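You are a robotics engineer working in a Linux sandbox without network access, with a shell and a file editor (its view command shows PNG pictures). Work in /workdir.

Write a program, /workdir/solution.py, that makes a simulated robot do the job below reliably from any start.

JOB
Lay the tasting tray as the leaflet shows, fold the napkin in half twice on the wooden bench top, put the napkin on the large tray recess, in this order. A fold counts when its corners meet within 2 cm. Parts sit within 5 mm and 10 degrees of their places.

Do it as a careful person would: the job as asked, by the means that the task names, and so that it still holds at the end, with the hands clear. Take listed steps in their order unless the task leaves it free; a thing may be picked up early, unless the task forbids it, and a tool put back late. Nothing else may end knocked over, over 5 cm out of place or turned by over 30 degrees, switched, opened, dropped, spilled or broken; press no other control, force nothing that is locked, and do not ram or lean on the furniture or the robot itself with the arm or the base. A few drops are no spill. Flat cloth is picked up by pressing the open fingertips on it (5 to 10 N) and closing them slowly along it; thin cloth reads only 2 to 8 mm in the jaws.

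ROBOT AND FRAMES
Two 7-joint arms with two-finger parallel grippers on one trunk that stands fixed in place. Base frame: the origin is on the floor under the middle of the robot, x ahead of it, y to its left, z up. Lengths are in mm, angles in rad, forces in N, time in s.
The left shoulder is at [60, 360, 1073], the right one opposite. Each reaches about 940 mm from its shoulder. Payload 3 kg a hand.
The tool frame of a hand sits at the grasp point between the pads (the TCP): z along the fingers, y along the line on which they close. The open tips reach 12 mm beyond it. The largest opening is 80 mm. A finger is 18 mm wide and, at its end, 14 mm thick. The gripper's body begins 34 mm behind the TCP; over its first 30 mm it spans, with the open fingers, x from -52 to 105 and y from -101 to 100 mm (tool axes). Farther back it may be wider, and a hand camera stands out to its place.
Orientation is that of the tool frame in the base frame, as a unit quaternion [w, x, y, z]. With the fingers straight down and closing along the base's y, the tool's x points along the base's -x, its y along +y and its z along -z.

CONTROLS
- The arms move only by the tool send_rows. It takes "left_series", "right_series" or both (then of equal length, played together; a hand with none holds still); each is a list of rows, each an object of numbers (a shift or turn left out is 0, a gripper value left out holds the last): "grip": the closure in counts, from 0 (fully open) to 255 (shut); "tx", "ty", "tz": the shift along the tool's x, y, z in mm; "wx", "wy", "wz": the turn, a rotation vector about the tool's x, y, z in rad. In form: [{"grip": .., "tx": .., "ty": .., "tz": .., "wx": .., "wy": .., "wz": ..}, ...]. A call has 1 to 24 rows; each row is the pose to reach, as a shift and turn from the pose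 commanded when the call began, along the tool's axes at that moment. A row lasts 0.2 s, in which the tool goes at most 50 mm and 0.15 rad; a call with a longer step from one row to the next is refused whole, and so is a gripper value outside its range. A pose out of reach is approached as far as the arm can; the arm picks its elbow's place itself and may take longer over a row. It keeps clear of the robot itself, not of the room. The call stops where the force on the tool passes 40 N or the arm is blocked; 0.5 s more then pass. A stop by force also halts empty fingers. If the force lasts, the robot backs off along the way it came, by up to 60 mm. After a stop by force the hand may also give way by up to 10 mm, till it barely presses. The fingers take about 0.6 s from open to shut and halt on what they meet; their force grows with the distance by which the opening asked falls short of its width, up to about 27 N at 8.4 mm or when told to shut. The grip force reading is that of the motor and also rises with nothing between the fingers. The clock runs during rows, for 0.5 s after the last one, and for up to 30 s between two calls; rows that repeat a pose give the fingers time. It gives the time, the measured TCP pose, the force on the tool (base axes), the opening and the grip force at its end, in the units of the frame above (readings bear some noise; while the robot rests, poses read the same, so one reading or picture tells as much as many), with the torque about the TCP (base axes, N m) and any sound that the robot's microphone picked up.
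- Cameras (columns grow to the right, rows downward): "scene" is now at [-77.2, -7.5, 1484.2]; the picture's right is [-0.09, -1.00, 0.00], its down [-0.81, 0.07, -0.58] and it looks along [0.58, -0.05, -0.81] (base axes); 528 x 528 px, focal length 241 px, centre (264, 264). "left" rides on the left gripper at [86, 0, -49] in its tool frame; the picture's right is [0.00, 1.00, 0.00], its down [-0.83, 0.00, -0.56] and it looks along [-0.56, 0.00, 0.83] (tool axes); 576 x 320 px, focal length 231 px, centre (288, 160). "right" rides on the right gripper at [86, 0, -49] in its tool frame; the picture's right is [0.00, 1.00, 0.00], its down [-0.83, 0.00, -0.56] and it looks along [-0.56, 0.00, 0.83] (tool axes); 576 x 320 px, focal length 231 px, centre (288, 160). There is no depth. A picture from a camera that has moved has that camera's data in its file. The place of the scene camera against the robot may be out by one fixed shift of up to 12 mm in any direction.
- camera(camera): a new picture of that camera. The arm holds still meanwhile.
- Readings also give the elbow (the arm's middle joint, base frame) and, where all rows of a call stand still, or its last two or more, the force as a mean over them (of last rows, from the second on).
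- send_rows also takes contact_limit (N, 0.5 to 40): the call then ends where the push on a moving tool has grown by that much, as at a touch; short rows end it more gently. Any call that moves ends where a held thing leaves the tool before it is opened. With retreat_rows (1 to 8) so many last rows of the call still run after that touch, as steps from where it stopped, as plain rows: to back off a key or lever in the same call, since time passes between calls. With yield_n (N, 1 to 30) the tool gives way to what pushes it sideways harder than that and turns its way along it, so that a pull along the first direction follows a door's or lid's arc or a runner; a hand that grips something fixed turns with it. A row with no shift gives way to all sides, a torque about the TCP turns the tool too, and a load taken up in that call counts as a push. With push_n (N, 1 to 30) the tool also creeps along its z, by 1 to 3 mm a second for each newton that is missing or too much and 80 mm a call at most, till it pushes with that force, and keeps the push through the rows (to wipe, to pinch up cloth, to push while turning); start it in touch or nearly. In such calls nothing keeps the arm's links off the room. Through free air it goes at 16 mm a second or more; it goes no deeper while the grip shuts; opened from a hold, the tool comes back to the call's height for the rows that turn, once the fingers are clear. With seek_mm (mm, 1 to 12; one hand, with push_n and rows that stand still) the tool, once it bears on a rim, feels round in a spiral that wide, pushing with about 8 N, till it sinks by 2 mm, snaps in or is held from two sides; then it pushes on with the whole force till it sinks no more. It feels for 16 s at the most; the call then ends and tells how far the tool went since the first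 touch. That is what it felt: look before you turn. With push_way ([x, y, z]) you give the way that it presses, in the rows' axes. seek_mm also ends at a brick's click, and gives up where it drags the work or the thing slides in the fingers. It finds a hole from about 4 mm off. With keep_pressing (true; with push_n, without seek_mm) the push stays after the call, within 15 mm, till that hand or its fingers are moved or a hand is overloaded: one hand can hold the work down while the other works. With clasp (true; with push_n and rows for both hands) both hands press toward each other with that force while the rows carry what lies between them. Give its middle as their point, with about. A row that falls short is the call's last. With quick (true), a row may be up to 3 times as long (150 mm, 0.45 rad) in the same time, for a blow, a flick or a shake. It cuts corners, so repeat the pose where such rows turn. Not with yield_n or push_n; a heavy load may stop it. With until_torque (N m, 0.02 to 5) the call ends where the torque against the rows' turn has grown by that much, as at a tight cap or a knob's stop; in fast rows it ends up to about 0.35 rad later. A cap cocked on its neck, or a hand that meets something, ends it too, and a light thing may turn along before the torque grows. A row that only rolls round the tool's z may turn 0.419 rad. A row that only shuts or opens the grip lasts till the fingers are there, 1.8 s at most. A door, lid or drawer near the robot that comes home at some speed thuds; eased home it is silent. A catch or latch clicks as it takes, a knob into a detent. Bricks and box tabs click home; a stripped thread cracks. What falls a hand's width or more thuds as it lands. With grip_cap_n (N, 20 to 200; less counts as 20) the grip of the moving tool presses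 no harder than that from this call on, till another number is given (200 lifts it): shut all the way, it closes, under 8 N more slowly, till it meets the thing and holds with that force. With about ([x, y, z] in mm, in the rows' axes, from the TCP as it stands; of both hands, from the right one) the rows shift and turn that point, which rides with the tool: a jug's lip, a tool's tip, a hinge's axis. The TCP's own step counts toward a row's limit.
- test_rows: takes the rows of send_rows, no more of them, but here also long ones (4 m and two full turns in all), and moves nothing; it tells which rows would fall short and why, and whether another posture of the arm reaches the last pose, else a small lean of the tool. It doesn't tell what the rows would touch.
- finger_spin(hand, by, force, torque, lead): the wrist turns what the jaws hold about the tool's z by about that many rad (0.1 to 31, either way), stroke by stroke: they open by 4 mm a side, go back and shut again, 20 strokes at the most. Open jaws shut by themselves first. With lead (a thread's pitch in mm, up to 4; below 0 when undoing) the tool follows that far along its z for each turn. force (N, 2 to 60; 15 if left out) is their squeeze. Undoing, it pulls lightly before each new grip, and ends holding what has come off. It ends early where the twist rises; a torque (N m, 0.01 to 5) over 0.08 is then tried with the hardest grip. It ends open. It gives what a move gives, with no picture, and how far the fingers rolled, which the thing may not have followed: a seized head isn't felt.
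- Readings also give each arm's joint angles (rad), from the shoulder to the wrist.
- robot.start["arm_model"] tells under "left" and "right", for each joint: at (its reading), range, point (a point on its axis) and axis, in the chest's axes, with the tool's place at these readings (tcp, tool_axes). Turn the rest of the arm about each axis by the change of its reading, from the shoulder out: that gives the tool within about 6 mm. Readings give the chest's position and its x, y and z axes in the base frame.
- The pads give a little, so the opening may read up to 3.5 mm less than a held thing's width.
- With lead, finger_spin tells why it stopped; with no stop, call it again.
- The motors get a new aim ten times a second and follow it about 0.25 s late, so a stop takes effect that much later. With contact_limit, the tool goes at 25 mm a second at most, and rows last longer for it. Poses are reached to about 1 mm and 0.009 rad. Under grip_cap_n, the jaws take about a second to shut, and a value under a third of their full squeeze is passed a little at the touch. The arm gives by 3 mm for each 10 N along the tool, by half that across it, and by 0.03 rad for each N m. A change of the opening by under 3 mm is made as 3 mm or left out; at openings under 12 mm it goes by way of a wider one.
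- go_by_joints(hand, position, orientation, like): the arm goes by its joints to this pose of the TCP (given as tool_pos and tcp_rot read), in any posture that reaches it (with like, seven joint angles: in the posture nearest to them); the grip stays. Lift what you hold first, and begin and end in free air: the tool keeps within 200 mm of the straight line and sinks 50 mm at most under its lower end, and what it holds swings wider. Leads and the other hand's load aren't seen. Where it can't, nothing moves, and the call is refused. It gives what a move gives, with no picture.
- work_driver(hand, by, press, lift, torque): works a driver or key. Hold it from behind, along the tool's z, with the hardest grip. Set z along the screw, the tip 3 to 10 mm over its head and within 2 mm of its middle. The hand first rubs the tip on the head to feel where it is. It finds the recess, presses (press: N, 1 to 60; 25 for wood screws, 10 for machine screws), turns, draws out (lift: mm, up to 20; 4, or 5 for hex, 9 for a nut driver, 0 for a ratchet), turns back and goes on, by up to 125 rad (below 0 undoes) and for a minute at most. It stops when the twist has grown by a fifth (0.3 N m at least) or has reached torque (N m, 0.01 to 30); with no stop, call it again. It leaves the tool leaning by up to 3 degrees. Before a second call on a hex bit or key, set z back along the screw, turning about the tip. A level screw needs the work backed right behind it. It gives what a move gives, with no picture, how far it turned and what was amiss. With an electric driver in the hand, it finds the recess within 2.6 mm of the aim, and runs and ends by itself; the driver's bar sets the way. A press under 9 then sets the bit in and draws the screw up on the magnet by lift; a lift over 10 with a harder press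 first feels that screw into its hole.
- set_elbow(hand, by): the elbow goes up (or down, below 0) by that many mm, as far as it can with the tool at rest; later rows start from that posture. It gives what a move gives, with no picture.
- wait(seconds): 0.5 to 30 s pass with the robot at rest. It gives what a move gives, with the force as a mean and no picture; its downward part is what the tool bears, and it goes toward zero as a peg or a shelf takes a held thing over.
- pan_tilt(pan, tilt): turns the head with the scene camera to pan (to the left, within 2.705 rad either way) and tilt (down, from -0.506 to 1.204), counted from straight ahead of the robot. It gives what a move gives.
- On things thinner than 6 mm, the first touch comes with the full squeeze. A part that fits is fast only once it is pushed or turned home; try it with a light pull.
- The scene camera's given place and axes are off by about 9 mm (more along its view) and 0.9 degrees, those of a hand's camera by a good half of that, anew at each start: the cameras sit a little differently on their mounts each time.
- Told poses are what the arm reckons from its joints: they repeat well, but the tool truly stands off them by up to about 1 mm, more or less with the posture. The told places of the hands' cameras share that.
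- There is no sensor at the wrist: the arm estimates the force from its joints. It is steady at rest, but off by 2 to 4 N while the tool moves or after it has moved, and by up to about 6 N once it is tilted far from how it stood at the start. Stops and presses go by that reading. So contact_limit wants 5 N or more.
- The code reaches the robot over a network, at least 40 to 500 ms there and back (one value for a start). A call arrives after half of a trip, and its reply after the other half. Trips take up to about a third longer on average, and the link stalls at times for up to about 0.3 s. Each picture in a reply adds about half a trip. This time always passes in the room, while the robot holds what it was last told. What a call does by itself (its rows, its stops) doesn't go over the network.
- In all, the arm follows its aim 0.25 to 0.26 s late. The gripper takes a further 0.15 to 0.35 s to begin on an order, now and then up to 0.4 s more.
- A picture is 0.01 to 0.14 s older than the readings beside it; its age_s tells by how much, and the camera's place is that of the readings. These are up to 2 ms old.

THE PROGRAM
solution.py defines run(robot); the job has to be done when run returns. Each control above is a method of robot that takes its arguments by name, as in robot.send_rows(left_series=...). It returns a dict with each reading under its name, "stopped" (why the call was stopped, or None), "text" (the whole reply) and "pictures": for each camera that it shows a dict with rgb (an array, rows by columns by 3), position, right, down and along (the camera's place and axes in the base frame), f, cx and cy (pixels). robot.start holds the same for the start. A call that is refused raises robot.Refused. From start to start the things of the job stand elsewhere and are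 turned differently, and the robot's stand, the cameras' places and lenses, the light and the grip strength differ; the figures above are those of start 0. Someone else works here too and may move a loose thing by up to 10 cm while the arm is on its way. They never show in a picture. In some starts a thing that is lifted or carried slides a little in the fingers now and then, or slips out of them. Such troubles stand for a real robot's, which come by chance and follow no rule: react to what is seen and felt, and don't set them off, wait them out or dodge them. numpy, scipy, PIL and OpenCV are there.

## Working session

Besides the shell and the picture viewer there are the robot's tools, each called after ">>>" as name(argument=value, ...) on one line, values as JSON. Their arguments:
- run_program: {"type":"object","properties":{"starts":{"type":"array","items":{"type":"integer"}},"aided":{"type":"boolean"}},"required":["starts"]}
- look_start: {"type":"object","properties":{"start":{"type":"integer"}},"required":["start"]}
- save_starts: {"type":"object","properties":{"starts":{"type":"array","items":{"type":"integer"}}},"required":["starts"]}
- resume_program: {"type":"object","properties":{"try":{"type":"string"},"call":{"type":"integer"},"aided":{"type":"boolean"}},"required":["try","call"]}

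Start 0 reads:
clock: 0.0
left_tool_pos: [575.4, 193.9, 1006.5]
left_tcp_rot: [0.0, 0.0, 1.0, 0.0]
left_force: [0.0, 0.0, 0.0]
left_torque: [0.0, 0.0, 0.0]
left_finger_gap: 79.9
left_grasp_force: 0.0
left_joint angles: [0.227, 0.054, 0.086, 2.178, -0.005, 0.909, 0.316]
left_elbow: [155.0, 331.0, 1383.9]
right_tool_pos: [442.2, -294.4, 1003.3]
right_tcp_rot: [0.0, 0.001, 1.0, 0.0]
right_force: [0.0, 0.0, 0.0]
right_torque: [0.0, 0.0, 0.0]
right_finger_gap: 79.9
right_grasp_force: 0.0
right_joint angles: [0.093, -0.398, 0.079, 2.672, 0.04, 0.866, 0.14]
right_elbow: [13.1, -357.9, 1396.1]
chest position: [-0.1, 0.1, 1073.1]
chest axes: [[1.0, -0.0004, 0.0], [0.0004, 1.0, 0.0], [0.0, 0.0, 1.0]]
head pan, tilt: [-0.087, 0.949]
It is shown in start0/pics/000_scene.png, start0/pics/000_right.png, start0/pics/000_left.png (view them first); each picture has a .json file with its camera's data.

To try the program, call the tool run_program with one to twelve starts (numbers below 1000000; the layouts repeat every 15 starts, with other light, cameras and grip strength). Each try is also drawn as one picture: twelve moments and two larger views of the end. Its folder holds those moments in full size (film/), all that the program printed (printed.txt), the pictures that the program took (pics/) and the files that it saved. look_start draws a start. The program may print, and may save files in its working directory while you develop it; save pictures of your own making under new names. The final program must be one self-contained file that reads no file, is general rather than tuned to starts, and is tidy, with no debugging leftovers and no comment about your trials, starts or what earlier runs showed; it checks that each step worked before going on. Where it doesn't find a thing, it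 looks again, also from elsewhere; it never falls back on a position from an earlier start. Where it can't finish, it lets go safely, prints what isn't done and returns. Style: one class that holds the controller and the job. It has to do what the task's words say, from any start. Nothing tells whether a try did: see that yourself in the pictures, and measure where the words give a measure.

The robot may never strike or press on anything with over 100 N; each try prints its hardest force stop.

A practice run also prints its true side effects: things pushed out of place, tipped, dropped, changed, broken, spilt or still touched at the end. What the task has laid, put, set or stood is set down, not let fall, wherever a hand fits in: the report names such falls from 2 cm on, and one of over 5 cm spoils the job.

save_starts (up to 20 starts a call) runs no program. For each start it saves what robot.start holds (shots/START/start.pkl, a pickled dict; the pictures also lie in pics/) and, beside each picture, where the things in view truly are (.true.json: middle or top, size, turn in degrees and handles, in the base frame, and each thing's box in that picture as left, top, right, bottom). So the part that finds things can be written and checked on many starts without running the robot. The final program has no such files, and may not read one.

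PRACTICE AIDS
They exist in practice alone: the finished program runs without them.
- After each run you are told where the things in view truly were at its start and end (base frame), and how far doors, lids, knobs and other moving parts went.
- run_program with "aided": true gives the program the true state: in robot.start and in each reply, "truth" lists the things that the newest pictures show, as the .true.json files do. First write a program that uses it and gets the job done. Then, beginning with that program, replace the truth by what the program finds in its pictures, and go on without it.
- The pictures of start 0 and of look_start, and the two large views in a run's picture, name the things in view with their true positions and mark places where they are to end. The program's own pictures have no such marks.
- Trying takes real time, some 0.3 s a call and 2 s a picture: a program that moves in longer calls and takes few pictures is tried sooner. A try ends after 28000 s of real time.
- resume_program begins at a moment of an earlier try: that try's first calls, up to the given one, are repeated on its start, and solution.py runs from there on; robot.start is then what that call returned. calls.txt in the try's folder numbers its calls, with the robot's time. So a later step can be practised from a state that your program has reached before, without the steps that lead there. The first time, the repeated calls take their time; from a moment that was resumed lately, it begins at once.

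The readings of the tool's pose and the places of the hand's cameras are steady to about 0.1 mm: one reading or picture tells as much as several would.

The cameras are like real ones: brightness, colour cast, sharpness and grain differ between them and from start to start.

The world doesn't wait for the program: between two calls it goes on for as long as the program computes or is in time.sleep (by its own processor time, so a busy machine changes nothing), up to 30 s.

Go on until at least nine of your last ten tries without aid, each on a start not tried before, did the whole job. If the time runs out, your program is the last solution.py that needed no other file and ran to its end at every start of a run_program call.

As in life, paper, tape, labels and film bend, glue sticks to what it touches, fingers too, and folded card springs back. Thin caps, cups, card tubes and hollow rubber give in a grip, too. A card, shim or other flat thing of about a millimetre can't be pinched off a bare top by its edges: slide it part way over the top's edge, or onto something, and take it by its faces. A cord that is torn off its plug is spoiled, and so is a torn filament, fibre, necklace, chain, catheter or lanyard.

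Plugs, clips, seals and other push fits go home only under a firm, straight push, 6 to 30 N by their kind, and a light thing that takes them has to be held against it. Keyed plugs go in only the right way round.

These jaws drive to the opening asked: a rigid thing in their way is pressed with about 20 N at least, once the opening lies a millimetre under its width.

```bash
cd /workdir; ls -laR . | head -60; cat start0/pics/*.json; nproc; free -g; python3 -V
```

```text
.:
total 16
drwxr-xr-x  4 agent agent 4096 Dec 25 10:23 .
drwxr-xr-x 22 root  root  4096 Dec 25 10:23 ..
drwxr-xr-x  2 agent agent 4096 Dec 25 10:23 pics
drwxr-xr-x  3 agent agent 4096 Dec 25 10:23 start0

./pics:
total 8
drwxr-xr-x 2 agent agent 4096 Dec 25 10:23 .
drwxr-xr-x 4 agent agent 4096 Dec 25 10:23 ..

./start0:
total 12
drwxr-xr-x 3 agent agent 4096 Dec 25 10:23 .
drwxr-xr-x 4 agent agent 4096 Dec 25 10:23 ..
drwxr-xr-x 2 agent agent 4096 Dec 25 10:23 pics

./start0/pics:
total 876
drwxr-xr-x 2 agent agent   4096 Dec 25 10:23 .
drwxr-xr-x 3 agent agent   4096 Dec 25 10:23 ..
-rw-r--r-- 1 agent agent    195 Jan  1  1970 000_left.json
-rw-r--r-- 1 agent agent 242632 Jan  1  1970 000_left.png
-rw-r--r-- 1 agent agent    195 Jan  1  1970 000_right.json
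-rw-r--r-- 1 agent agent 263153 Jan  1  1970 000_right.png
-rw-r--r-- 1 agent agent    196 Jan  1  1970 000_scene.json
-rw-r--r-- 1 agent agent 363636 Jan  1  1970 000_scene.png
{"position": [489.7, 194.8, 1055.2], "right": [0.0005, 1.0, -0.0006], "down": [0.8273, -0.0001, 0.5618], "along": [0.5618, -0.0008, -0.8273], "f": 231.1, "cx": 288.0, "cy": 160.0, "age_s": 0.035}{"position": [356.4, -294.5, 1051.2], "right": [0.0012, 1.0, -0.0001], "down": [0.8276, -0.001, 0.5614], "along": [0.5614, -0.0009, -0.8276], "f": 231.1, "cx": 288.0, "cy": 160.0, "age_s": 0.027}{"position": [-77.2, -7.5, 1484.2], "right": [-0.0867, -0.9962, 0.0], "down": [-0.8102, 0.0705, -0.5819], "along": [0.5797, -0.0504, -0.8133], "f": 241.1, "cx": 264.0, "cy": 264.0, "age_s": 0.035}2
               total        used        free      shared  buff/cache   available
Mem:               3           0           3           0           0           3
Swap:              0           0           0
Python 3.13.15
```

View /workdir/start0/pics/000_scene.png

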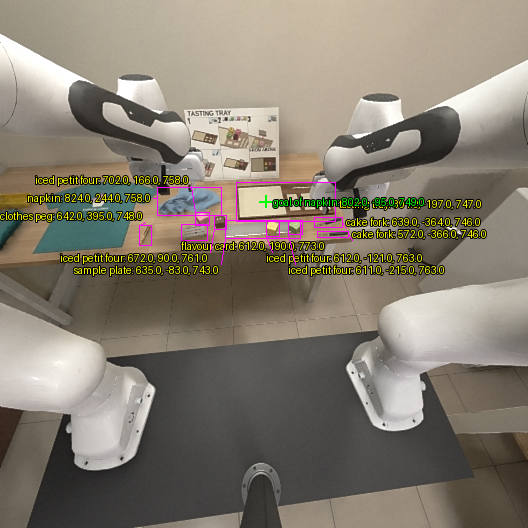

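View /workdir/start0/pics/000_left.png

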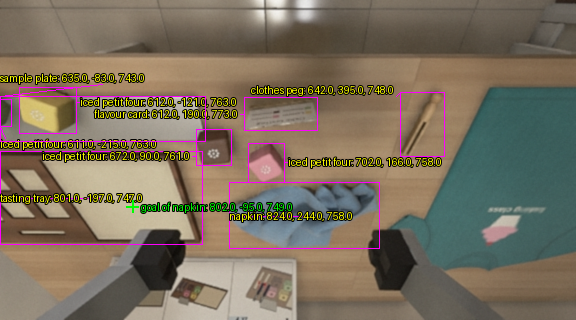

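View /workdir/start0/pics/000_right.png

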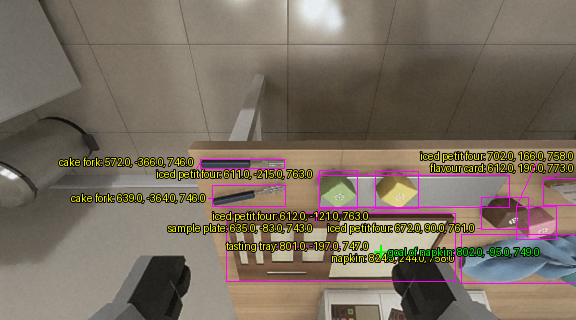

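>>> save_starts(starts=[0,1,2,3,4,5,6,7,8,9,10,11,12,13,14])

```text
shots/0: start.pkl, pics/000_scene.true.json, pics/000_right.true.json, pics/000_left.true.json
shots/1: start.pkl, pics/000_scene.true.json, pics/000_right.true.json, pics/000_left.true.json
shots/2: start.pkl, pics/000_scene.true.json, pics/000_right.true.json, pics/000_left.true.json
shots/3: start.pkl, pics/000_scene.true.json, pics/000_right.true.json, pics/000_left.true.json
shots/4: start.pkl, pics/000_scene.true.json, pics/000_right.true.json, pics/000_left.true.json
shots/5: start.pkl, pics/000_scene.true.json, pics/000_right.true.json, pics/000_left.true.json
shots/6: start.pkl, pics/000_scene.true.json, pics/000_right.true.json, pics/000_left.true.json
shots/7: start.pkl, pics/000_scene.true.json, pics/000_right.true.json, pics/000_left.true.json
shots/8: start.pkl, pics/000_scene.true.json, pics/000_right.true.json, pics/000_left.true.json
shots/9: start.pkl, pics/000_scene.true.json, pics/000_right.true.json, pics/000_left.true.json
shots/10: start.pkl, pics/000_scene.true.json, pics/000_right.true.json, pics/000_left.true.json
shots/11: start.pkl, pics/000_scene.true.json, pics/000_right.true.json, pics/000_left.true.json
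shots/12: start.pkl, pics/000_scene.true.json, pics/000_right.true.json, pics/000_left.true.json
shots/13: start.pkl, pics/000_scene.true.json, pics/000_right.true.json, pics/000_left.true.json
shots/14: start.pkl, pics/000_scene.true.json, pics/000_right.true.json, pics/000_left.true.json
```

```bash
cd /workdir; ls -R shots/0; cat shots/0/pics/000_scene.true.json; echo; python3 -c "
import pickle
d=pickle.load(open('shots/0/start.pkl','rb'))
for k,v in d.items():
    if k=='pictures':
        for c,p in v.items(): print(c,{a:(b.shape if a=='rgb' else b) for a,b in p.items()})
    else: print(k,':',v)
"
```

```text
shots/0:
pics
start.pkl

shots/0/pics:
000_left.json
000_left.png
000_left.true.json
000_right.json
000_right.png
000_right.true.json
000_scene.json
000_scene.png
000_scene.true.json
{"time_s": 0.0, "things": [{"name": "tasting tray", "centre": [801.0, -197.0, 747.0], "size": [425.0, 220.0, 14.0], "yaw": -90.0, "tilt": 0, "foot_top_z": [740.0, 754.0], "box": [236, 182, 335, 221]}, {"name": "flavour card", "centre": [612.0, 190.0, 773.0], "size": [88.0, 9.0, 67.0], "yaw": -82.0, "tilt": 0, "foot_top_z": [740.0, 807.0], "box": [181, 224, 207, 240]}, {"name": "iced petit four", "centre": [612.0, -121.0, 763.0], "size": [42.0, 43.0, 35.0], "yaw": -117.0, "tilt": 0, "foot_top_z": [746.0, 781.0], "box": [266, 221, 279, 236]}, {"name": "iced petit four", "centre": [702.0, 166.0, 758.0], "size": [42.0, 43.0, 35.0], "yaw": -60.0, "tilt": 0, "foot_top_z": [740.0, 775.0], "box": [195, 212, 209, 225]}, {"name": "iced petit four", "centre": [611.0, -215.0, 763.0], "size": [42.0, 42.0, 34.0], "yaw": 45.0, "tilt": 0, "foot_top_z": [746.0, 780.0], "box": [288, 220, 302, 234]}, {"name": "iced petit four", "centre": [672.0, 90.0, 761.0], "size": [43.0, 42.0, 34.0], "yaw": -90.0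, "tilt": 10, "foot_top_z": [740.0, 781.0], "box": [214, 215, 226, 229]}, {"name": "cake fork", "centre": [572.0, -366.0, 746.0], "size": [13.0, 130.0, 12.0], "yaw": 0.0, "tilt": 0, "foot_top_z": [740.0, 752.0], "box": [317, 231, 348, 237]}, {"name": "cake fork", "centre": [639.0, -364.0, 746.0], "size": [13.0, 130.0, 12.0], "yaw": 15.0, "tilt": 0, "foot_top_z": [740.0, 752.0], "box": [314, 217, 342, 227]}, {"name": "napkin", "centre": [824.0, 244.0, 758.0], "corners": [[812.0, 89.0, 751.0], [901.0, 132.0, 745.0], [938.0, 290.0, 741.0], [762.0, 351.0, 755.0]], "top_z": 797.0, "own_corners": [[816.0, 341.0, 741.0], [766.0, 268.0, 741.0], [832.0, 112.0, 741.0], [938.0, 290.0, 741.0]], "lies_open": 0.35, "box": [157, 187, 221, 215]}, {"name": "wooden bench top", "top": [874.0, 370.0, 740.0], "size": [1620.0, 628.0], "yaw": -90.0}, {"name": "large tray recess", "top": [802.0, -95.0, 749.0], "size": [204.0, 204.0], "yaw": -90.0}, {"name": "clothes peg", "centre": [642.0, 395.0, 748.0], "size": [100.0, 14.0, 16.0], "yaw": -10.0, "tilt": 0, "foot_top_z": [740.0, 756.0], "box": [139, 225, 151, 245]}, {"name": "sample plate", "centre": [635.0, -83.0, 743.0], "size": [310.0, 70.0, 6.0], "yaw": -90.0, "tilt": 0, "foot_top_z": [740.0, 746.0], "box": [225, 220, 300, 238]}]}
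stopped : None
text : clock: 0.0
left_tool_pos: [575.4, 193.9, 1006.5]
left_tcp_rot: [0.0, 0.0, 1.0, 0.0]
left_force: [0.0, 0.0, 0.0]
left_torque: [0.0, 0.0, 0.0]
left_finger_gap: 79.9
left_grasp_force: 0.0
left_joint angles: [0.227, 0.054, 0.086, 2.178, -0.005, 0.909, 0.316]
left_elbow: [155.0, 331.0, 1383.9]
right_tool_pos: [442.2, -294.4, 1003.3]
right_tcp_rot: [0.0, 0.001, 1.0, 0.0]
right_force: [0.0, 0.0, 0.0]
right_torque: [0.0, 0.0, 0.0]
right_finger_gap: 79.9
right_grasp_force: 0.0
right_joint angles: [0.093, -0.398, 0.079, 2.672, 0.04, 0.866, 0.14]
right_elbow: [13.1, -357.9, 1396.1]
chest position: [-0.1, 0.1, 1073.1]
chest axes: [[1.0, -0.0004, 0.0], [0.0004, 1.0, 0.0], [0.0, 0.0, 1.0]]
head pan, tilt: [-0.087, 0.949]
clock : 0.0
left_tool_pos : [575.4, 193.9, 1006.5]
left_tcp_rot : [0.0, 0.0, 1.0, 0.0]
left_force : [0.0, 0.0, 0.0]
left_torque : [0.0, 0.0, 0.0]
left_finger_gap : 79.9
left_grasp_force : 0.0
left_joint angles : [0.227, 0.054, 0.086, 2.178, -0.005, 0.909, 0.316]
left_elbow : [155.0, 331.0, 1383.9]
right_tool_pos : [442.2, -294.4, 1003.3]
right_tcp_rot : [0.0, 0.001, 1.0, 0.0]
right_force : [0.0, 0.0, 0.0]
right_torque : [0.0, 0.0, 0.0]
right_finger_gap : 79.9
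right_grasp_force : 0.0
right_joint angles : [0.093, -0.398, 0.079, 2.672, 0.04, 0.866, 0.14]
right_elbow : [13.1, -357.9, 1396.1]
chest position : [-0.1, 0.1, 1073.1]
chest axes : [[1.0, -0.0004, 0.0], [0.0004, 1.0, 0.0], [0.0, 0.0, 1.0]]
head pan, tilt : [-0.087, 0.949]
scene {'position': array([ -77.2,   -7.5, 1484.2]), 'right': array([-0.0867, -0.9962,  0.    ]), 'down': array([-0.8102,  0.0705, -0.5819]), 'along': array([ 0.5797, -0.0504, -0.8133]), 'f': 241.1, 'cx': 264.0, 'cy': 264.0, 'age_s': 0.035, 'rgb': (528, 528, 3)}
right {'position': array([ 356.4, -294.5, 1051.2]), 'right': array([ 1.2e-03,  1.0e+00, -1.0e-04]), 'down': array([ 0.8276, -0.001 ,  0.5614]), 'along': array([ 0.5614, -0.0009, -0.8276]), 'f': 231.1, 'cx': 288.0, 'cy': 160.0, 'age_s': 0.027, 'rgb': (320, 576, 3)}
left {'position': array([ 489.7,  194.8, 1055.2]), 'right': array([ 5.e-04,  1.e+00, -6.e-04]), 'down': array([ 8.273e-01, -1.000e-04,  5.618e-01]), 'along': array([ 5.618e-01, -8.000e-04, -8.273e-01]), 'f': 231.1, 'cx': 288.0, 'cy': 160.0, 'age_s': 0.035, 'rgb': (320, 576, 3)}
arm_model : {'left': {'at': [0.22724, 0.05393, 0.085, 2.17782, -0.00576, 0.90984, 0.31556], 'range': [[-2.86234, 2.86234], [-1.72788, 1.72788], [-2.86234, 2.86234], [0.10472, 3.03687], [-2.86234, 2.86234], [-0.57596, 3.12414], [-3.64774, 2.07694]], 'point': [[60.0, 360.0, 0.0], [60.0, 360.0, 0.0], [76.6, 356.2, 315.5], [155.0, 330.9, 311.1], [491.5, 221.5, 140.6], [491.5, 221.5, 140.6], [575.1, 194.2, 33.6]], 'axis': [[0.0, 0.0, -1.0], [0.2253, 0.9743, 0.0], [-0.0524, 0.0121, -0.9986], [0.307, 0.9517, -0.0046], [-0.7506, 0.2451, 0.6137], [0.3103, 0.9506, 0.0], [-0.0003, 0.0001, 1.0]], 'slides': [False, False, False, False, False, False, False], 'tcp': [575.2, 194.2, -66.4], 'tool_axes': [[-1.0, 0.0, -0.0003], [0.0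, 1.0, -0.0001], [0.0003, -0.0001, -1.0]]}, 'right': {'at': [0.09285, -0.39724, 0.07837, 2.6721, 0.03962, 0.86638, 0.14015], 'range': [[-2.86234, 2.86234], [-1.72788, 1.72788], [-2.86234, 2.86234], [0.10472, 3.03687], [-2.86234, 2.86234], [-0.57596, 3.12414], [-3.64774, 2.07694]], 'point': [[60.0, -360.0, 0.0], [60.0, -360.0, 0.0], [-61.7, -371.3, 291.4], [13.2, -357.9, 323.2], [355.3, -306.6, 137.2], [355.3, -306.6, 137.2], [442.4, -294.3, 30.2]], 'axis': [[0.0, 0.0, 1.0], [-0.0927, 0.9957, 0.0], [-0.3852, -0.0359, 0.9221], [-0.1644, 0.9859, -0.0303], [0.7544, 0.1059, -0.6479], [-0.139, 0.9903, -0.0001], [-0.0003, -0.0001, -1.0]], 'slides': [False, False, False, False, False, False, False], 'tcp': [442.4, -294.3, -69.8], 'tool_axes': [[-1.0, 0.0006, 0.0003], [0.0006, 1.0, -0.0001], [-0.0003, -0.0001, -1.0]]}}
```

```bash
cd /workdir; python3 -c "
import json,glob
for s in range(15):
    print('=== ',s)
    seen={}
    for c in ['scene','left','right']:
        d=json.load(open(f'shots/{s}/pics/000_{c}.true.json'))
        for t in d['things']:
            t=dict(t); t.pop('box',None)
            seen[json.dumps(t)]=1
    for k in sorted(seen):
        t=json.loads(k)
        print('  ',t.pop('name'),*[v for v in t.values()])
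"
python3 -c "
from PIL import Image
for k in range(0,15,5):
  W=Image.new('RGB',(528*3+0,528*2))
  for i in range(5):
    W.paste(Image.open(f'shots/{k+i}/pics/000_scene.png'),((i%3)*528,(i//3)*528))
  W.save(f'/tmp/m{k}.png')
"
```

```text
===  0
   cake fork [572.0, -366.0, 746.0] [13.0, 130.0, 12.0] 0.0 0 [740.0, 752.0]
   cake fork [639.0, -364.0, 746.0] [13.0, 130.0, 12.0] 15.0 0 [740.0, 752.0]
   clothes peg [642.0, 395.0, 748.0] [100.0, 14.0, 16.0] -10.0 0 [740.0, 756.0]
   flavour card [612.0, 190.0, 773.0] [88.0, 9.0, 67.0] -82.0 0 [740.0, 807.0]
   iced petit four [611.0, -215.0, 763.0] [42.0, 42.0, 34.0] 45.0 0 [746.0, 780.0]
   iced petit four [612.0, -121.0, 763.0] [42.0, 43.0, 35.0] -117.0 0 [746.0, 781.0]
   iced petit four [672.0, 90.0, 761.0] [43.0, 42.0, 34.0] -90.0 10 [740.0, 781.0]
   iced petit four [702.0, 166.0, 758.0] [42.0, 43.0, 35.0] -60.0 0 [740.0, 775.0]
   large tray recess [802.0, -95.0, 749.0] [204.0, 204.0] -90.0
   napkin [824.0, 244.0, 758.0] [[812.0, 89.0, 751.0], [901.0, 132.0, 745.0], [938.0, 290.0, 741.0], [762.0, 351.0, 755.0]] 797.0 [[816.0, 341.0, 741.0], [766.0, 268.0, 741.0], [832.0, 112.0, 741.0], [938.0, 290.0, 741.0]] 0.35
   sample plate [635.0, -83.0, 743.0] [310.0, 70.0, 6.0] -90.0 0 [740.0, 746.0]
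   tasting tray [801.0, -197.0, 747.0] [425.0, 220.0, 14.0] -90.0 0 [740.0, 754.0]
   wooden bench top [874.0, 370.0, 740.0] [1620.0, 628.0] -90.0
===  1
   cake fork [594.0, -339.0, 746.0] [13.0, 130.0, 12.0] 163.0 0 [740.0, 752.0]
   cake fork [692.0, -365.0, 746.0] [13.0, 130.0, 12.0] 1.0 0 [740.0, 752.0]
   clothes peg [642.0, 395.0, 748.0] [100.0, 14.0, 16.0] -10.0 0 [740.0, 756.0]
   flavour card [689.0, 194.0, 773.0] [88.0, 9.0, 67.0] -77.0 0 [740.0, 807.0]
   iced petit four [603.0, 19.0, 761.0] [42.0, 43.0, 35.0] -89.0 9 [740.0, 782.0]
   iced petit four [628.0, -146.0, 763.0] [42.0, 43.0, 35.0] 91.0 0 [746.0, 781.0]
   iced petit four [628.0, -49.0, 763.0] [43.0, 42.0, 34.0] 78.0 0 [746.0, 780.0]
   iced petit four [671.0, -231.0, 763.0] [42.0, 42.0, 34.0] 85.0 0 [746.0, 780.0]
   large tray recess [843.0, -59.0, 749.0] [204.0, 204.0] -91.0
   napkin [769.0, 231.0, 757.0] [[818.0, 84.0, 747.0], [858.0, 121.0, 741.0], [731.0, 342.0, 741.0], [693.0, 312.0, 755.0]] 790.0 [[746.0, 321.0, 742.0], [732.0, 242.0, 749.0], [831.0, 117.0, 741.0], [781.0, 278.0, 761.0]] 0.25
   sample plate [654.0, -90.0, 743.0] [310.0, 70.0, 6.0] -91.0 0 [740.0, 746.0]
   tasting tray [841.0, -161.0, 747.0] [425.0, 220.0, 14.0] -91.0 0 [740.0, 754.0]
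   wooden bench top [874.0, 370.0, 740.0] [1620.0, 628.0] -90.0
===  2
   cake fork [584.0, -343.0, 746.0] [13.0, 130.0, 12.0] -7.0 0 [740.0, 752.0]
   cake fork [638.0, -362.0, 746.0] [13.0, 130.0, 12.0] 2.0 0 [740.0, 752.0]
   clothes peg [642.0, 395.0, 748.0] [100.0, 14.0, 16.0] -10.0 0 [740.0, 756.0]
   flavour card [628.0, 268.0, 773.0] [88.0, 9.0, 67.0] -88.0 0 [740.0, 807.0]
   iced petit four [581.0, -43.0, 762.0] [42.0, 43.0, 35.0] 166.0 10 [740.0, 783.0]
   iced petit four [627.0, 34.0, 763.0] [42.0, 43.0, 35.0] 53.0 0 [746.0, 781.0]
   iced petit four [648.0, -64.0, 763.0] [42.0, 42.0, 34.0] -3.0 0 [746.0, 780.0]
   iced petit four [713.0, 152.0, 757.0] [43.0, 42.0, 34.0] 164.0 0 [740.0, 774.0]
   large tray recess [809.0, -95.0, 749.0] [204.0, 204.0] -92.0
   napkin [815.0, 249.0, 760.0] [[821.0, 97.0, 752.0], [875.0, 121.0, 751.0], [794.0, 365.0, 742.0], [749.0, 345.0, 747.0]] 809.0 [[804.0, 341.0, 742.0], [786.0, 246.0, 741.0], [837.0, 108.0, 741.0], [889.0, 300.0, 741.0]] 0.25
   sample plate [626.0, -105.0, 743.0] [310.0, 70.0, 6.0] -92.0 0 [740.0, 746.0]
   tasting tray [805.0, -197.0, 747.0] [425.0, 220.0, 14.0] -92.0 0 [740.0, 754.0]
   wooden bench top [874.0, 370.0, 740.0] [1620.0, 628.0] -90.0
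===  3
   cake fork [615.0, -368.0, 746.0] [13.0, 130.0, 12.0] 1.0 0 [740.0, 752.0]
   cake fork [648.0, -345.0, 746.0] [13.0, 130.0, 12.0] 0.0 0 [740.0, 752.0]
   clothes peg [642.0, 395.0, 748.0] [100.0, 14.0, 16.0] -10.0 0 [740.0, 756.0]
   flavour card [618.0, 234.0, 773.0] [88.0, 9.0, 67.0] -113.0 0 [740.0, 807.0]
   iced petit four [580.0, -169.0, 761.0] [43.0, 42.0, 34.0] -64.0 9 [740.0, 783.0]
   iced petit four [649.0, -227.0, 763.0] [42.0, 42.0, 34.0] -15.0 0 [746.0, 780.0]
   iced petit four [654.0, 51.0, 763.0] [42.0, 43.0, 35.0] 81.0 0 [746.0, 781.0]
   iced petit four [741.0, 73.0, 758.0] [42.0, 43.0, 35.0] 92.0 0 [740.0, 775.0]
   large tray recess [818.0, -113.0, 749.0] [204.0, 204.0] -92.0
   napkin [816.0, 236.0, 756.0] [[805.0, 82.0, 751.0], [892.0, 128.0, 741.0], [924.0, 284.0, 741.0], [744.0, 330.0, 759.0]] 793.0 [[796.0, 327.0, 741.0], [765.0, 253.0, 741.0], [818.0, 109.0, 741.0], [924.0, 284.0, 741.0]] 0.36
   sample plate [634.0, -102.0, 743.0] [310.0, 70.0, 6.0] -94.0 0 [740.0, 746.0]
   tasting tray [815.0, -215.0, 747.0] [425.0, 220.0, 14.0] -92.0 0 [740.0, 754.0]
   wooden bench top [874.0, 370.0, 740.0] [1620.0, 628.0] -90.0
===  4
   cake fork [597.0, -411.0, 746.0] [13.0, 130.0, 12.0] 11.0 0 [740.0, 752.0]
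   cake fork [645.0, -391.0, 746.0] [13.0, 130.0, 12.0] 6.0 0 [740.0, 752.0]
   clothes peg [642.0, 345.0, 748.0] [100.0, 14.0, 16.0] -10.0 0 [740.0, 756.0]
   flavour card [593.0, 83.0, 773.0] [88.0, 9.0, 67.0] -107.0 0 [740.0, 807.0]
   iced petit four [575.0, -31.0, 761.0] [43.0, 42.0, 34.0] -74.0 8 [740.0, 782.0]
   iced petit four [600.0, -265.0, 763.0] [42.0, 42.0, 34.0] -76.0 0 [746.0, 780.0]
   iced petit four [627.0, -184.0, 763.0] [42.0, 43.0, 35.0] -86.0 0 [746.0, 781.0]
   iced petit four [728.0, 38.0, 758.0] [42.0, 43.0, 35.0] -138.0 0 [740.0, 775.0]
   large tray recess [794.0, -133.0, 749.0] [204.0, 204.0] -87.0
   napkin [822.0, 156.0, 758.0] [[824.0, -15.0, 741.0], [911.0, 40.0, 741.0], [781.0, 281.0, 744.0], [739.0, 233.0, 751.0]] 800.0 [[801.0, 248.0, 741.0], [767.0, 168.0, 741.0], [824.0, -15.0, 741.0], [858.0, 207.0, 743.0]] 0.31
   sample plate [627.0, -145.0, 743.0] [310.0, 70.0, 6.0] -90.0 0 [740.0, 746.0]
   tasting tray [800.0, -234.0, 747.0] [425.0, 220.0, 14.0] -87.0 0 [740.0, 754.0]
   wooden bench top [874.0, 320.0, 740.0] [1620.0, 628.0] -90.0
===  5
   cake fork [563.0, -325.0, 746.0] [13.0, 130.0, 12.0] 177.0 0 [740.0, 752.0]
   cake fork [659.0, -440.0, 746.0] [13.0, 130.0, 12.0] 4.0 0 [740.0, 752.0]
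   clothes peg [642.0, 295.0, 748.0] [100.0, 14.0, 16.0] -10.0 0 [740.0, 756.0]
   flavour card [618.0, 69.0, 773.0] [88.0, 9.0, 67.0] -102.0 0 [740.0, 807.0]
   iced petit four [585.0, -136.0, 762.0] [43.0, 42.0, 34.0] -9.0 13 [740.0, 784.0]
   iced petit four [626.0, -328.0, 764.0] [42.0, 43.0, 35.0] -173.0 0 [746.0, 781.0]
   iced petit four [654.0, -252.0, 763.0] [42.0, 43.0, 35.0] 78.0 0 [746.0, 781.0]
   iced petit four [673.0, 92.0, 757.0] [42.0, 42.0, 34.0] 168.0 0 [740.0, 774.0]
   large tray recess [811.0, -185.0, 749.0] [204.0, 204.0] -87.0
   napkin [812.0, 108.0, 758.0] [[826.0, -45.0, 741.0], [888.0, -20.0, 755.0], [782.0, 232.0, 751.0], [739.0, 203.0, 749.0]] 792.0 [[796.0, 202.0, 742.0], [768.0, 112.0, 741.0], [843.0, -27.0, 741.0], [853.0, 147.0, 745.0]] 0.27
   tasting tray [815.0, -287.0, 747.0] [425.0, 220.0, 14.0] -87.0 0 [740.0, 754.0]
   wooden bench top [874.0, 270.0, 740.0] [1620.0, 628.0] -90.0
===  6
   cake fork [586.0, -365.0, 746.0] [13.0, 130.0, 12.0] -161.0 0 [740.0, 752.0]
   cake fork [663.0, -347.0, 746.0] [13.0, 130.0, 12.0] -3.0 0 [740.0, 752.0]
   clothes peg [642.0, 395.0, 748.0] [100.0, 14.0, 16.0] -10.0 0 [740.0, 756.0]
   flavour card [628.0, 165.0, 773.0] [88.0, 9.0, 67.0] -91.0 0 [740.0, 807.0]
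   iced petit four [586.0, -42.0, 762.0] [42.0, 43.0, 35.0] -171.0 13 [740.0, 784.0]
   iced petit four [621.0, -228.0, 763.0] [42.0, 42.0, 34.0] -170.0 0 [746.0, 780.0]
   iced petit four [681.0, 244.0, 757.0] [43.0, 42.0, 34.0] 95.0 0 [740.0, 774.0]
   iced petit four [685.0, 114.0, 757.0] [42.0, 43.0, 35.0] -142.0 0 [740.0, 775.0]
   large tray recess [818.0, -92.0, 749.0] [204.0, 204.0] -90.0
   napkin [826.0, 265.0, 759.0] [[839.0, 117.0, 742.0], [892.0, 132.0, 741.0], [793.0, 382.0, 741.0], [755.0, 351.0, 754.0]] 809.0 [[808.0, 359.0, 741.0], [784.0, 275.0, 741.0], [862.0, 129.0, 741.0], [912.0, 313.0, 741.0]] 0.25
   sample plate [634.0, -106.0, 743.0] [310.0, 70.0, 6.0] -86.0 0 [740.0, 746.0]
   tasting tray [819.0, -194.0, 747.0] [425.0, 220.0, 14.0] -90.0 0 [740.0, 754.0]
   wooden bench top [874.0, 370.0, 740.0] [1620.0, 628.0] -90.0
===  7
   cake fork [601.0, -288.0, 746.0] [13.0, 130.0, 12.0] 2.0 0 [740.0, 752.0]
   cake fork [645.0, -303.0, 746.0] [13.0, 130.0, 12.0] -1.0 0 [740.0, 752.0]
   clothes peg [642.0, 445.0, 748.0] [100.0, 14.0, 16.0] -10.0 0 [740.0, 756.0]
   flavour card [689.0, 221.0, 773.0] [88.0, 9.0, 67.0] -78.0 0 [740.0, 807.0]
   iced petit four [582.0, 67.0, 762.0] [42.0, 43.0, 35.0] -64.0 10 [740.0, 785.0]
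   iced petit four [616.0, -33.0, 763.0] [42.0, 43.0, 35.0] -145.0 0 [746.0, 781.0]
   iced petit four [627.0, -160.0, 763.0] [42.0, 42.0, 34.0] -86.0 0 [746.0, 780.0]
   iced petit four [726.0, 131.0, 757.0] [43.0, 42.0, 34.0] -85.0 0 [740.0, 774.0]
   large tray recess [794.0, -65.0, 749.0] [204.0, 204.0] -90.0
   napkin [820.0, 261.0, 756.0] [[830.0, 113.0, 750.0], [923.0, 178.0, 741.0], [935.0, 329.0, 741.0], [746.0, 366.0, 758.0]] 799.0 [[786.0, 373.0, 741.0], [776.0, 286.0, 741.0], [840.0, 144.0, 741.0], [935.0, 329.0, 741.0]] 0.37
   sample plate [626.0, -45.0, 743.0] [310.0, 70.0, 6.0] -89.0 0 [740.0, 746.0]
   tasting tray [794.0, -167.0, 747.0] [425.0, 220.0, 14.0] -90.0 0 [740.0, 754.0]
   wooden bench top [874.0, 420.0, 740.0] [1620.0, 628.0] -90.0
===  8
   cake fork [601.0, -367.0, 746.0] [13.0, 130.0, 12.0] 8.0 0 [740.0, 752.0]
   cake fork [655.0, -343.0, 746.0] [13.0, 130.0, 12.0] -1.0 0 [740.0, 752.0]
   clothes peg [642.0, 395.0, 748.0] [100.0, 14.0, 16.0] -10.0 0 [740.0, 756.0]
   flavour card [621.0, 129.0, 773.0] [88.0, 9.0, 67.0] -114.0 0 [740.0, 807.0]
   iced petit four [597.0, 26.0, 763.0] [42.0, 43.0, 35.0] -76.0 0 [746.0, 781.0]
   iced petit four [608.0, -232.0, 763.0] [42.0, 42.0, 34.0] 130.0 0 [746.0, 780.0]
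   iced petit four [617.0, -125.0, 763.0] [43.0, 42.0, 34.0] -164.0 0 [746.0, 780.0]
   iced petit four [692.0, 211.0, 758.0] [42.0, 43.0, 35.0] -57.0 0 [740.0, 775.0]
   large tray recess [806.0, -114.0, 749.0] [204.0, 204.0] -89.0
   napkin [818.0, 253.0, 755.0] [[811.0, 96.0, 751.0], [854.0, 117.0, 753.0], [819.0, 367.0, 743.0], [769.0, 356.0, 746.0]] 790.0 [[824.0, 341.0, 742.0], [795.0, 259.0, 741.0], [839.0, 111.0, 742.0], [912.0, 281.0, 741.0]] 0.26
   sample plate [624.0, -100.0, 743.0] [310.0, 70.0, 6.0] -87.0 0 [740.0, 746.0]
   tasting tray [808.0, -216.0, 747.0] [425.0, 220.0, 14.0] -89.0 0 [740.0, 754.0]
   wooden bench top [874.0, 370.0, 740.0] [1620.0, 628.0] -90.0
===  9
   cake fork [600.0, -354.0, 746.0] [13.0, 130.0, 12.0] -8.0 0 [740.0, 752.0]
   cake fork [650.0, -329.0, 746.0] [13.0, 130.0, 12.0] -11.0 0 [740.0, 752.0]
   clothes peg [642.0, 395.0, 748.0] [100.0, 14.0, 16.0] -10.0 0 [740.0, 756.0]
   flavour card [727.0, 143.0, 773.0] [88.0, 9.0, 67.0] -85.0 0 [740.0, 807.0]
   iced petit four [581.0, -205.0, 762.0] [42.0, 42.0, 34.0] -153.0 10 [740.0, 783.0]
   iced petit four [596.0, -117.0, 763.0] [42.0, 43.0, 35.0] 27.0 0 [746.0, 781.0]
   iced petit four [602.0, 48.0, 763.0] [43.0, 42.0, 34.0] 1.0 0 [746.0, 780.0]
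   iced petit four [669.0, 237.0, 758.0] [42.0, 43.0, 35.0] -175.0 0 [740.0, 775.0]
   large tray recess [806.0, -85.0, 749.0] [204.0, 204.0] -92.0
   napkin [813.0, 230.0, 757.0] [[823.0, 78.0, 752.0], [911.0, 125.0, 747.0], [922.0, 303.0, 741.0], [735.0, 322.0, 741.0]] 792.0 [[798.0, 333.0, 741.0], [767.0, 249.0, 741.0], [836.0, 89.0, 741.0], [922.0, 303.0, 741.0]] 0.35
   sample plate [627.0, -83.0, 743.0] [310.0, 70.0, 6.0] -90.0 0 [740.0, 746.0]
   tasting tray [803.0, -187.0, 747.0] [425.0, 220.0, 14.0] -92.0 0 [740.0, 754.0]
   wooden bench top [874.0, 370.0, 740.0] [1620.0, 628.0] -90.0
===  10
   cake fork [597.0, -367.0, 746.0] [13.0, 130.0, 12.0] 17.0 0 [740.0, 752.0]
   cake fork [656.0, -340.0, 746.0] [13.0, 130.0, 12.0] -3.0 0 [740.0, 752.0]
   clothes peg [642.0, 395.0, 748.0] [100.0, 14.0, 16.0] -10.0 0 [740.0, 756.0]
   flavour card [589.0, 246.0, 773.0] [88.0, 9.0, 67.0] -108.0 0 [740.0, 807.0]
   iced petit four [572.0, -17.0, 761.0] [43.0, 42.0, 34.0] -85.0 11 [740.0, 782.0]
   iced petit four [583.0, -85.0, 763.0] [42.0, 43.0, 35.0] -48.0 11 [740.0, 786.0]
   iced petit four [599.0, -220.0, 763.0] [42.0, 42.0, 34.0] 50.0 0 [746.0, 780.0]
   iced petit four [668.0, 75.0, 761.0] [42.0, 43.0, 35.0] -102.0 9 [740.0, 782.0]
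   large tray recess [804.0, -85.0, 749.0] [204.0, 204.0] -91.0
   napkin [821.0, 227.0, 758.0] [[815.0, 76.0, 746.0], [873.0, 93.0, 741.0], [931.0, 253.0, 741.0], [752.0, 302.0, 741.0]] 801.0 [[805.0, 335.0, 741.0], [785.0, 250.0, 741.0], [825.0, 79.0, 741.0], [931.0, 253.0, 741.0]] 0.29
   sample plate [622.0, -96.0, 743.0] [310.0, 70.0, 6.0] -88.0 0 [740.0, 746.0]
   tasting tray [802.0, -187.0, 747.0] [425.0, 220.0, 14.0] -91.0 0 [740.0, 754.0]
   wooden bench top [874.0, 370.0, 740.0] [1620.0, 628.0] -90.0
===  11
   cake fork [603.0, -347.0, 746.0] [13.0, 130.0, 12.0] -1.0 0 [740.0, 752.0]
   cake fork [648.0, -365.0, 746.0] [13.0, 130.0, 12.0] -178.0 0 [740.0, 752.0]
   clothes peg [642.0, 395.0, 748.0] [100.0, 14.0, 16.0] -10.0 0 [740.0, 756.0]
   flavour card [642.0, 214.0, 773.0] [88.0, 9.0, 67.0] -106.0 0 [740.0, 807.0]
   iced petit four [595.0, -62.0, 764.0] [42.0, 43.0, 35.0] 7.0 0 [746.0, 781.0]
   iced petit four [597.0, -199.0, 763.0] [42.0, 42.0, 34.0] -29.0 0 [746.0, 780.0]
   iced petit four [627.0, -134.0, 763.0] [42.0, 43.0, 35.0] -86.0 0 [746.0, 781.0]
   iced petit four [730.0, 84.0, 757.0] [43.0, 42.0, 34.0] 115.0 0 [740.0, 774.0]
   large tray recess [806.0, -93.0, 749.0] [204.0, 204.0] -92.0
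   napkin [828.0, 239.0, 756.0] [[824.0, 86.0, 744.0], [885.0, 115.0, 743.0], [819.0, 364.0, 741.0], [773.0, 346.0, 753.0]] 791.0 [[828.0, 339.0, 741.0], [780.0, 252.0, 741.0], [849.0, 113.0, 742.0], [926.0, 282.0, 741.0]] 0.31
   sample plate [627.0, -95.0, 743.0] [310.0, 70.0, 6.0] -90.0 0 [740.0, 746.0]
   tasting tray [802.0, -195.0, 747.0] [425.0, 220.0, 14.0] -92.0 0 [740.0, 754.0]
   wooden bench top [874.0, 370.0, 740.0] [1620.0, 628.0] -90.0
===  12
   cake fork [611.0, -384.0, 746.0] [13.0, 130.0, 12.0] -3.0 0 [740.0, 752.0]
   cake fork [663.0, -387.0, 746.0] [13.0, 130.0, 12.0] 3.0 0 [740.0, 752.0]
   clothes peg [642.0, 345.0, 748.0] [100.0, 14.0, 16.0] -10.0 0 [740.0, 756.0]
   flavour card [586.0, 122.0, 773.0] [88.0, 9.0, 67.0] -93.0 0 [740.0, 807.0]
   iced petit four [596.0, -189.0, 763.0] [42.0, 43.0, 35.0] 151.0 0 [746.0, 781.0]
   iced petit four [615.0, -117.0, 764.0] [42.0, 43.0, 35.0] 109.0 0 [746.0, 781.0]
   iced petit four [638.0, -263.0, 763.0] [42.0, 42.0, 34.0] -178.0 0 [746.0, 780.0]
   iced petit four [677.0, 72.0, 757.0] [43.0, 42.0, 34.0] -145.0 0 [740.0, 774.0]
   large tray recess [809.0, -119.0, 749.0] [204.0, 204.0] -87.0
   napkin [821.0, 174.0, 753.0] [[836.0, 18.0, 754.0], [892.0, 46.0, 751.0], [897.0, 237.0, 741.0], [753.0, 264.0, 764.0]] 781.0 [[807.0, 261.0, 742.0], [799.0, 169.0, 741.0], [850.0, 37.0, 741.0], [897.0, 237.0, 741.0]] 0.29
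   sample plate [613.0, -147.0, 743.0] [310.0, 70.0, 6.0] -88.0 0 [740.0, 746.0]
   tasting tray [814.0, -221.0, 747.0] [425.0, 220.0, 14.0] -87.0 0 [740.0, 754.0]
   wooden bench top [874.0, 320.0, 740.0] [1620.0, 628.0] -90.0
===  13
   cake fork [560.0, -189.0, 746.0] [13.0, 130.0, 12.0] 180.0 0 [740.0, 752.0]
   cake fork [610.0, -376.0, 746.0] [13.0, 130.0, 12.0] 153.0 0 [740.0, 752.0]
   clothes peg [642.0, 345.0, 748.0] [100.0, 14.0, 16.0] -10.0 0 [740.0, 756.0]
   flavour card [622.0, 136.0, 773.0] [88.0, 9.0, 67.0] -87.0 0 [740.0, 807.0]
   iced petit four [598.0, -51.0, 763.0] [42.0, 43.0, 35.0] 70.0 0 [746.0, 781.0]
   iced petit four [647.0, -119.0, 763.0] [43.0, 42.0, 34.0] -26.0 0 [746.0, 780.0]
   iced petit four [650.0, -261.0, 763.0] [42.0, 42.0, 34.0] 79.0 0 [746.0, 780.0]
   iced petit four [684.0, 110.0, 758.0] [42.0, 43.0, 35.0] -48.0 0 [740.0, 775.0]
   large tray recess [817.0, -142.0, 749.0] [204.0, 204.0] -87.0
   napkin [808.0, 211.0, 757.0] [[820.0, 66.0, 741.0], [874.0, 85.0, 741.0], [897.0, 252.0, 741.0], [759.0, 315.0, 763.0]] 801.0 [[813.0, 298.0, 742.0], [771.0, 222.0, 741.0], [844.0, 76.0, 741.0], [897.0, 252.0, 741.0]] 0.26
   sample plate [627.0, -145.0, 743.0] [310.0, 70.0, 6.0] -90.0 0 [740.0, 746.0]
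   tasting tray [823.0, -244.0, 747.0] [425.0, 220.0, 14.0] -87.0 0 [740.0, 754.0]
   wooden bench top [874.0, 320.0, 740.0] [1620.0, 628.0] -90.0
===  14
   cake fork [602.0, -406.0, 746.0] [13.0, 130.0, 12.0] -169.0 0 [740.0, 752.0]
   cake fork [665.0, -389.0, 746.0] [13.0, 130.0, 12.0] 13.0 0 [740.0, 752.0]
   clothes peg [642.0, 345.0, 748.0] [100.0, 14.0, 16.0] -10.0 0 [740.0, 756.0]
   flavour card [611.0, 154.0, 773.0] [88.0, 9.0, 67.0] -65.0 0 [740.0, 807.0]
   iced petit four [627.0, -99.0, 763.0] [43.0, 42.0, 34.0] -96.0 0 [746.0, 780.0]
   iced petit four [632.0, -202.0, 763.0] [42.0, 42.0, 34.0] -91.0 0 [746.0, 780.0]
   iced petit four [639.0, -12.0, 763.0] [42.0, 43.0, 35.0] 83.0 0 [746.0, 781.0]
   iced petit four [681.0, 148.0, 758.0] [42.0, 43.0, 35.0] -133.0 0 [740.0, 775.0]
   large tray recess [824.0, -112.0, 749.0] [204.0, 204.0] -91.0
   napkin [806.0, 206.0, 757.0] [[808.0, 57.0, 744.0], [873.0, 69.0, 752.0], [899.0, 263.0, 741.0], [732.0, 296.0, 764.0]] 791.0 [[786.0, 296.0, 742.0], [765.0, 223.0, 741.0], [828.0, 71.0, 741.0], [899.0, 263.0, 741.0]] 0.31
   sample plate [624.0, -137.0, 743.0] [310.0, 70.0, 6.0] -94.0 0 [740.0, 746.0]
   tasting tray [822.0, -214.0, 747.0] [425.0, 220.0, 14.0] -91.0 0 [740.0, 754.0]
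   wooden bench top [874.0, 320.0, 740.0] [1620.0, 628.0] -90.0
```

View /tmp/m0.png

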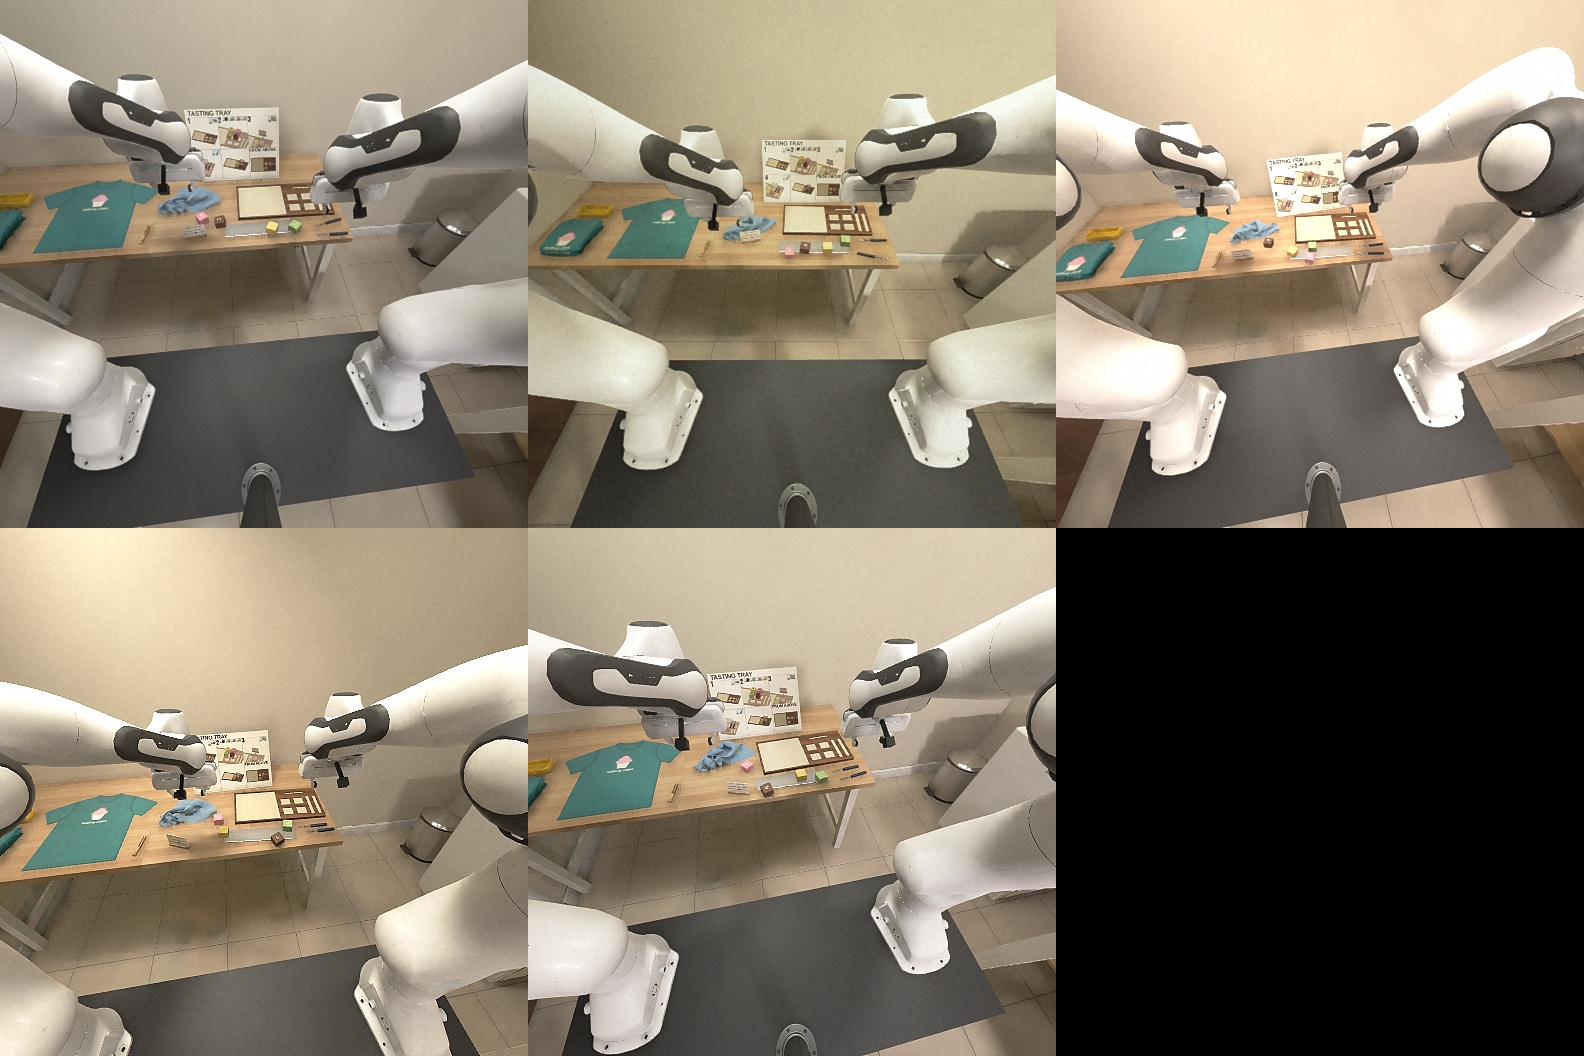

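```bash
cd /workdir; cat > solution.py <<'EOF'
import numpy as np
from scipy.spatial.transform import Rotation as Rot

DOWN = np.diag([-1.0, 1.0, -1.0])
def quat(R):
    x,y,z,w = Rot.from_matrix(R).as_quat(); return [float(w),float(x),float(y),float(z)]
def mat(q):
    return Rot.from_quat([q[1],q[2],q[3],q[0]]).as_matrix()
def ori(yaw=0,pitch=0):
    return Rot.from_euler('z',yaw,degrees=True).as_matrix()@Rot.from_euler('y',-pitch,degrees=True).as_matrix()@DOWN
class C:
    def __init__(s,robot):
        s.r=robot; s.last=robot.start
    def move(s,h,p,R):
        p0=np.array(s.last[h+'_tool_pos']); R0=mat(s.last[h+'_tcp_rot'])
        d=R0.T@(np.array(p)-p0); w=Rot.from_matrix(R0.T@R).as_rotvec()
        n=int(max(np.linalg.norm(d)/45,np.linalg.norm(w)/0.14))+1
        rows=[dict(zip(('tx','ty','tz','wx','wy','wz'),map(float,np.r_[d,w]*(i+1)/n))) for i in range(n)]
        s.last=s.r.send_rows(**{h+'_series':rows})
        print(s.last['text'], list(s.last['pictures']) if 'pictures' in s.last else None)
    def look(s,h,campos,yaw,pitch):
        R=ori(yaw,pitch)
        s.move(h,np.array(campos)-R@np.array([86,0,-49]),R)
        o=s.r.camera(camera=h); print(o['text']); print(list(o))
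def run(robot):
    c=C(robot)
    c.move('left',[600,450,1050],ori())
    c.look('right',[720,-60,1020],0,35)
    c.look('right',[830,30,990],0,40)
    c.look('right',[830,-150,990],0,40)
    c.look('right',[830,-150,890],0,40)
    c.look('right',[830,30,890],0,40)
    c.look('right',[700,-200,1000],0,-10)
    c.look('right',[600,-200,1000],0,-30)
    c.look('right',[600,-350,900],0,-30)
    c.look('right',[600,-150,900],0,-30)
    c.look('right',[680,-280,900],0,0)
    c.move('right',[500,-350,1050],ori())
    c.look('left',[700,220,1000],0,-10)
    c.look('left',[500,190,900],0,0)
    c.look('left',[600,190,920],0,-30)
    robot.camera(camera='scene')
EOF
```

```text
(no output)
```

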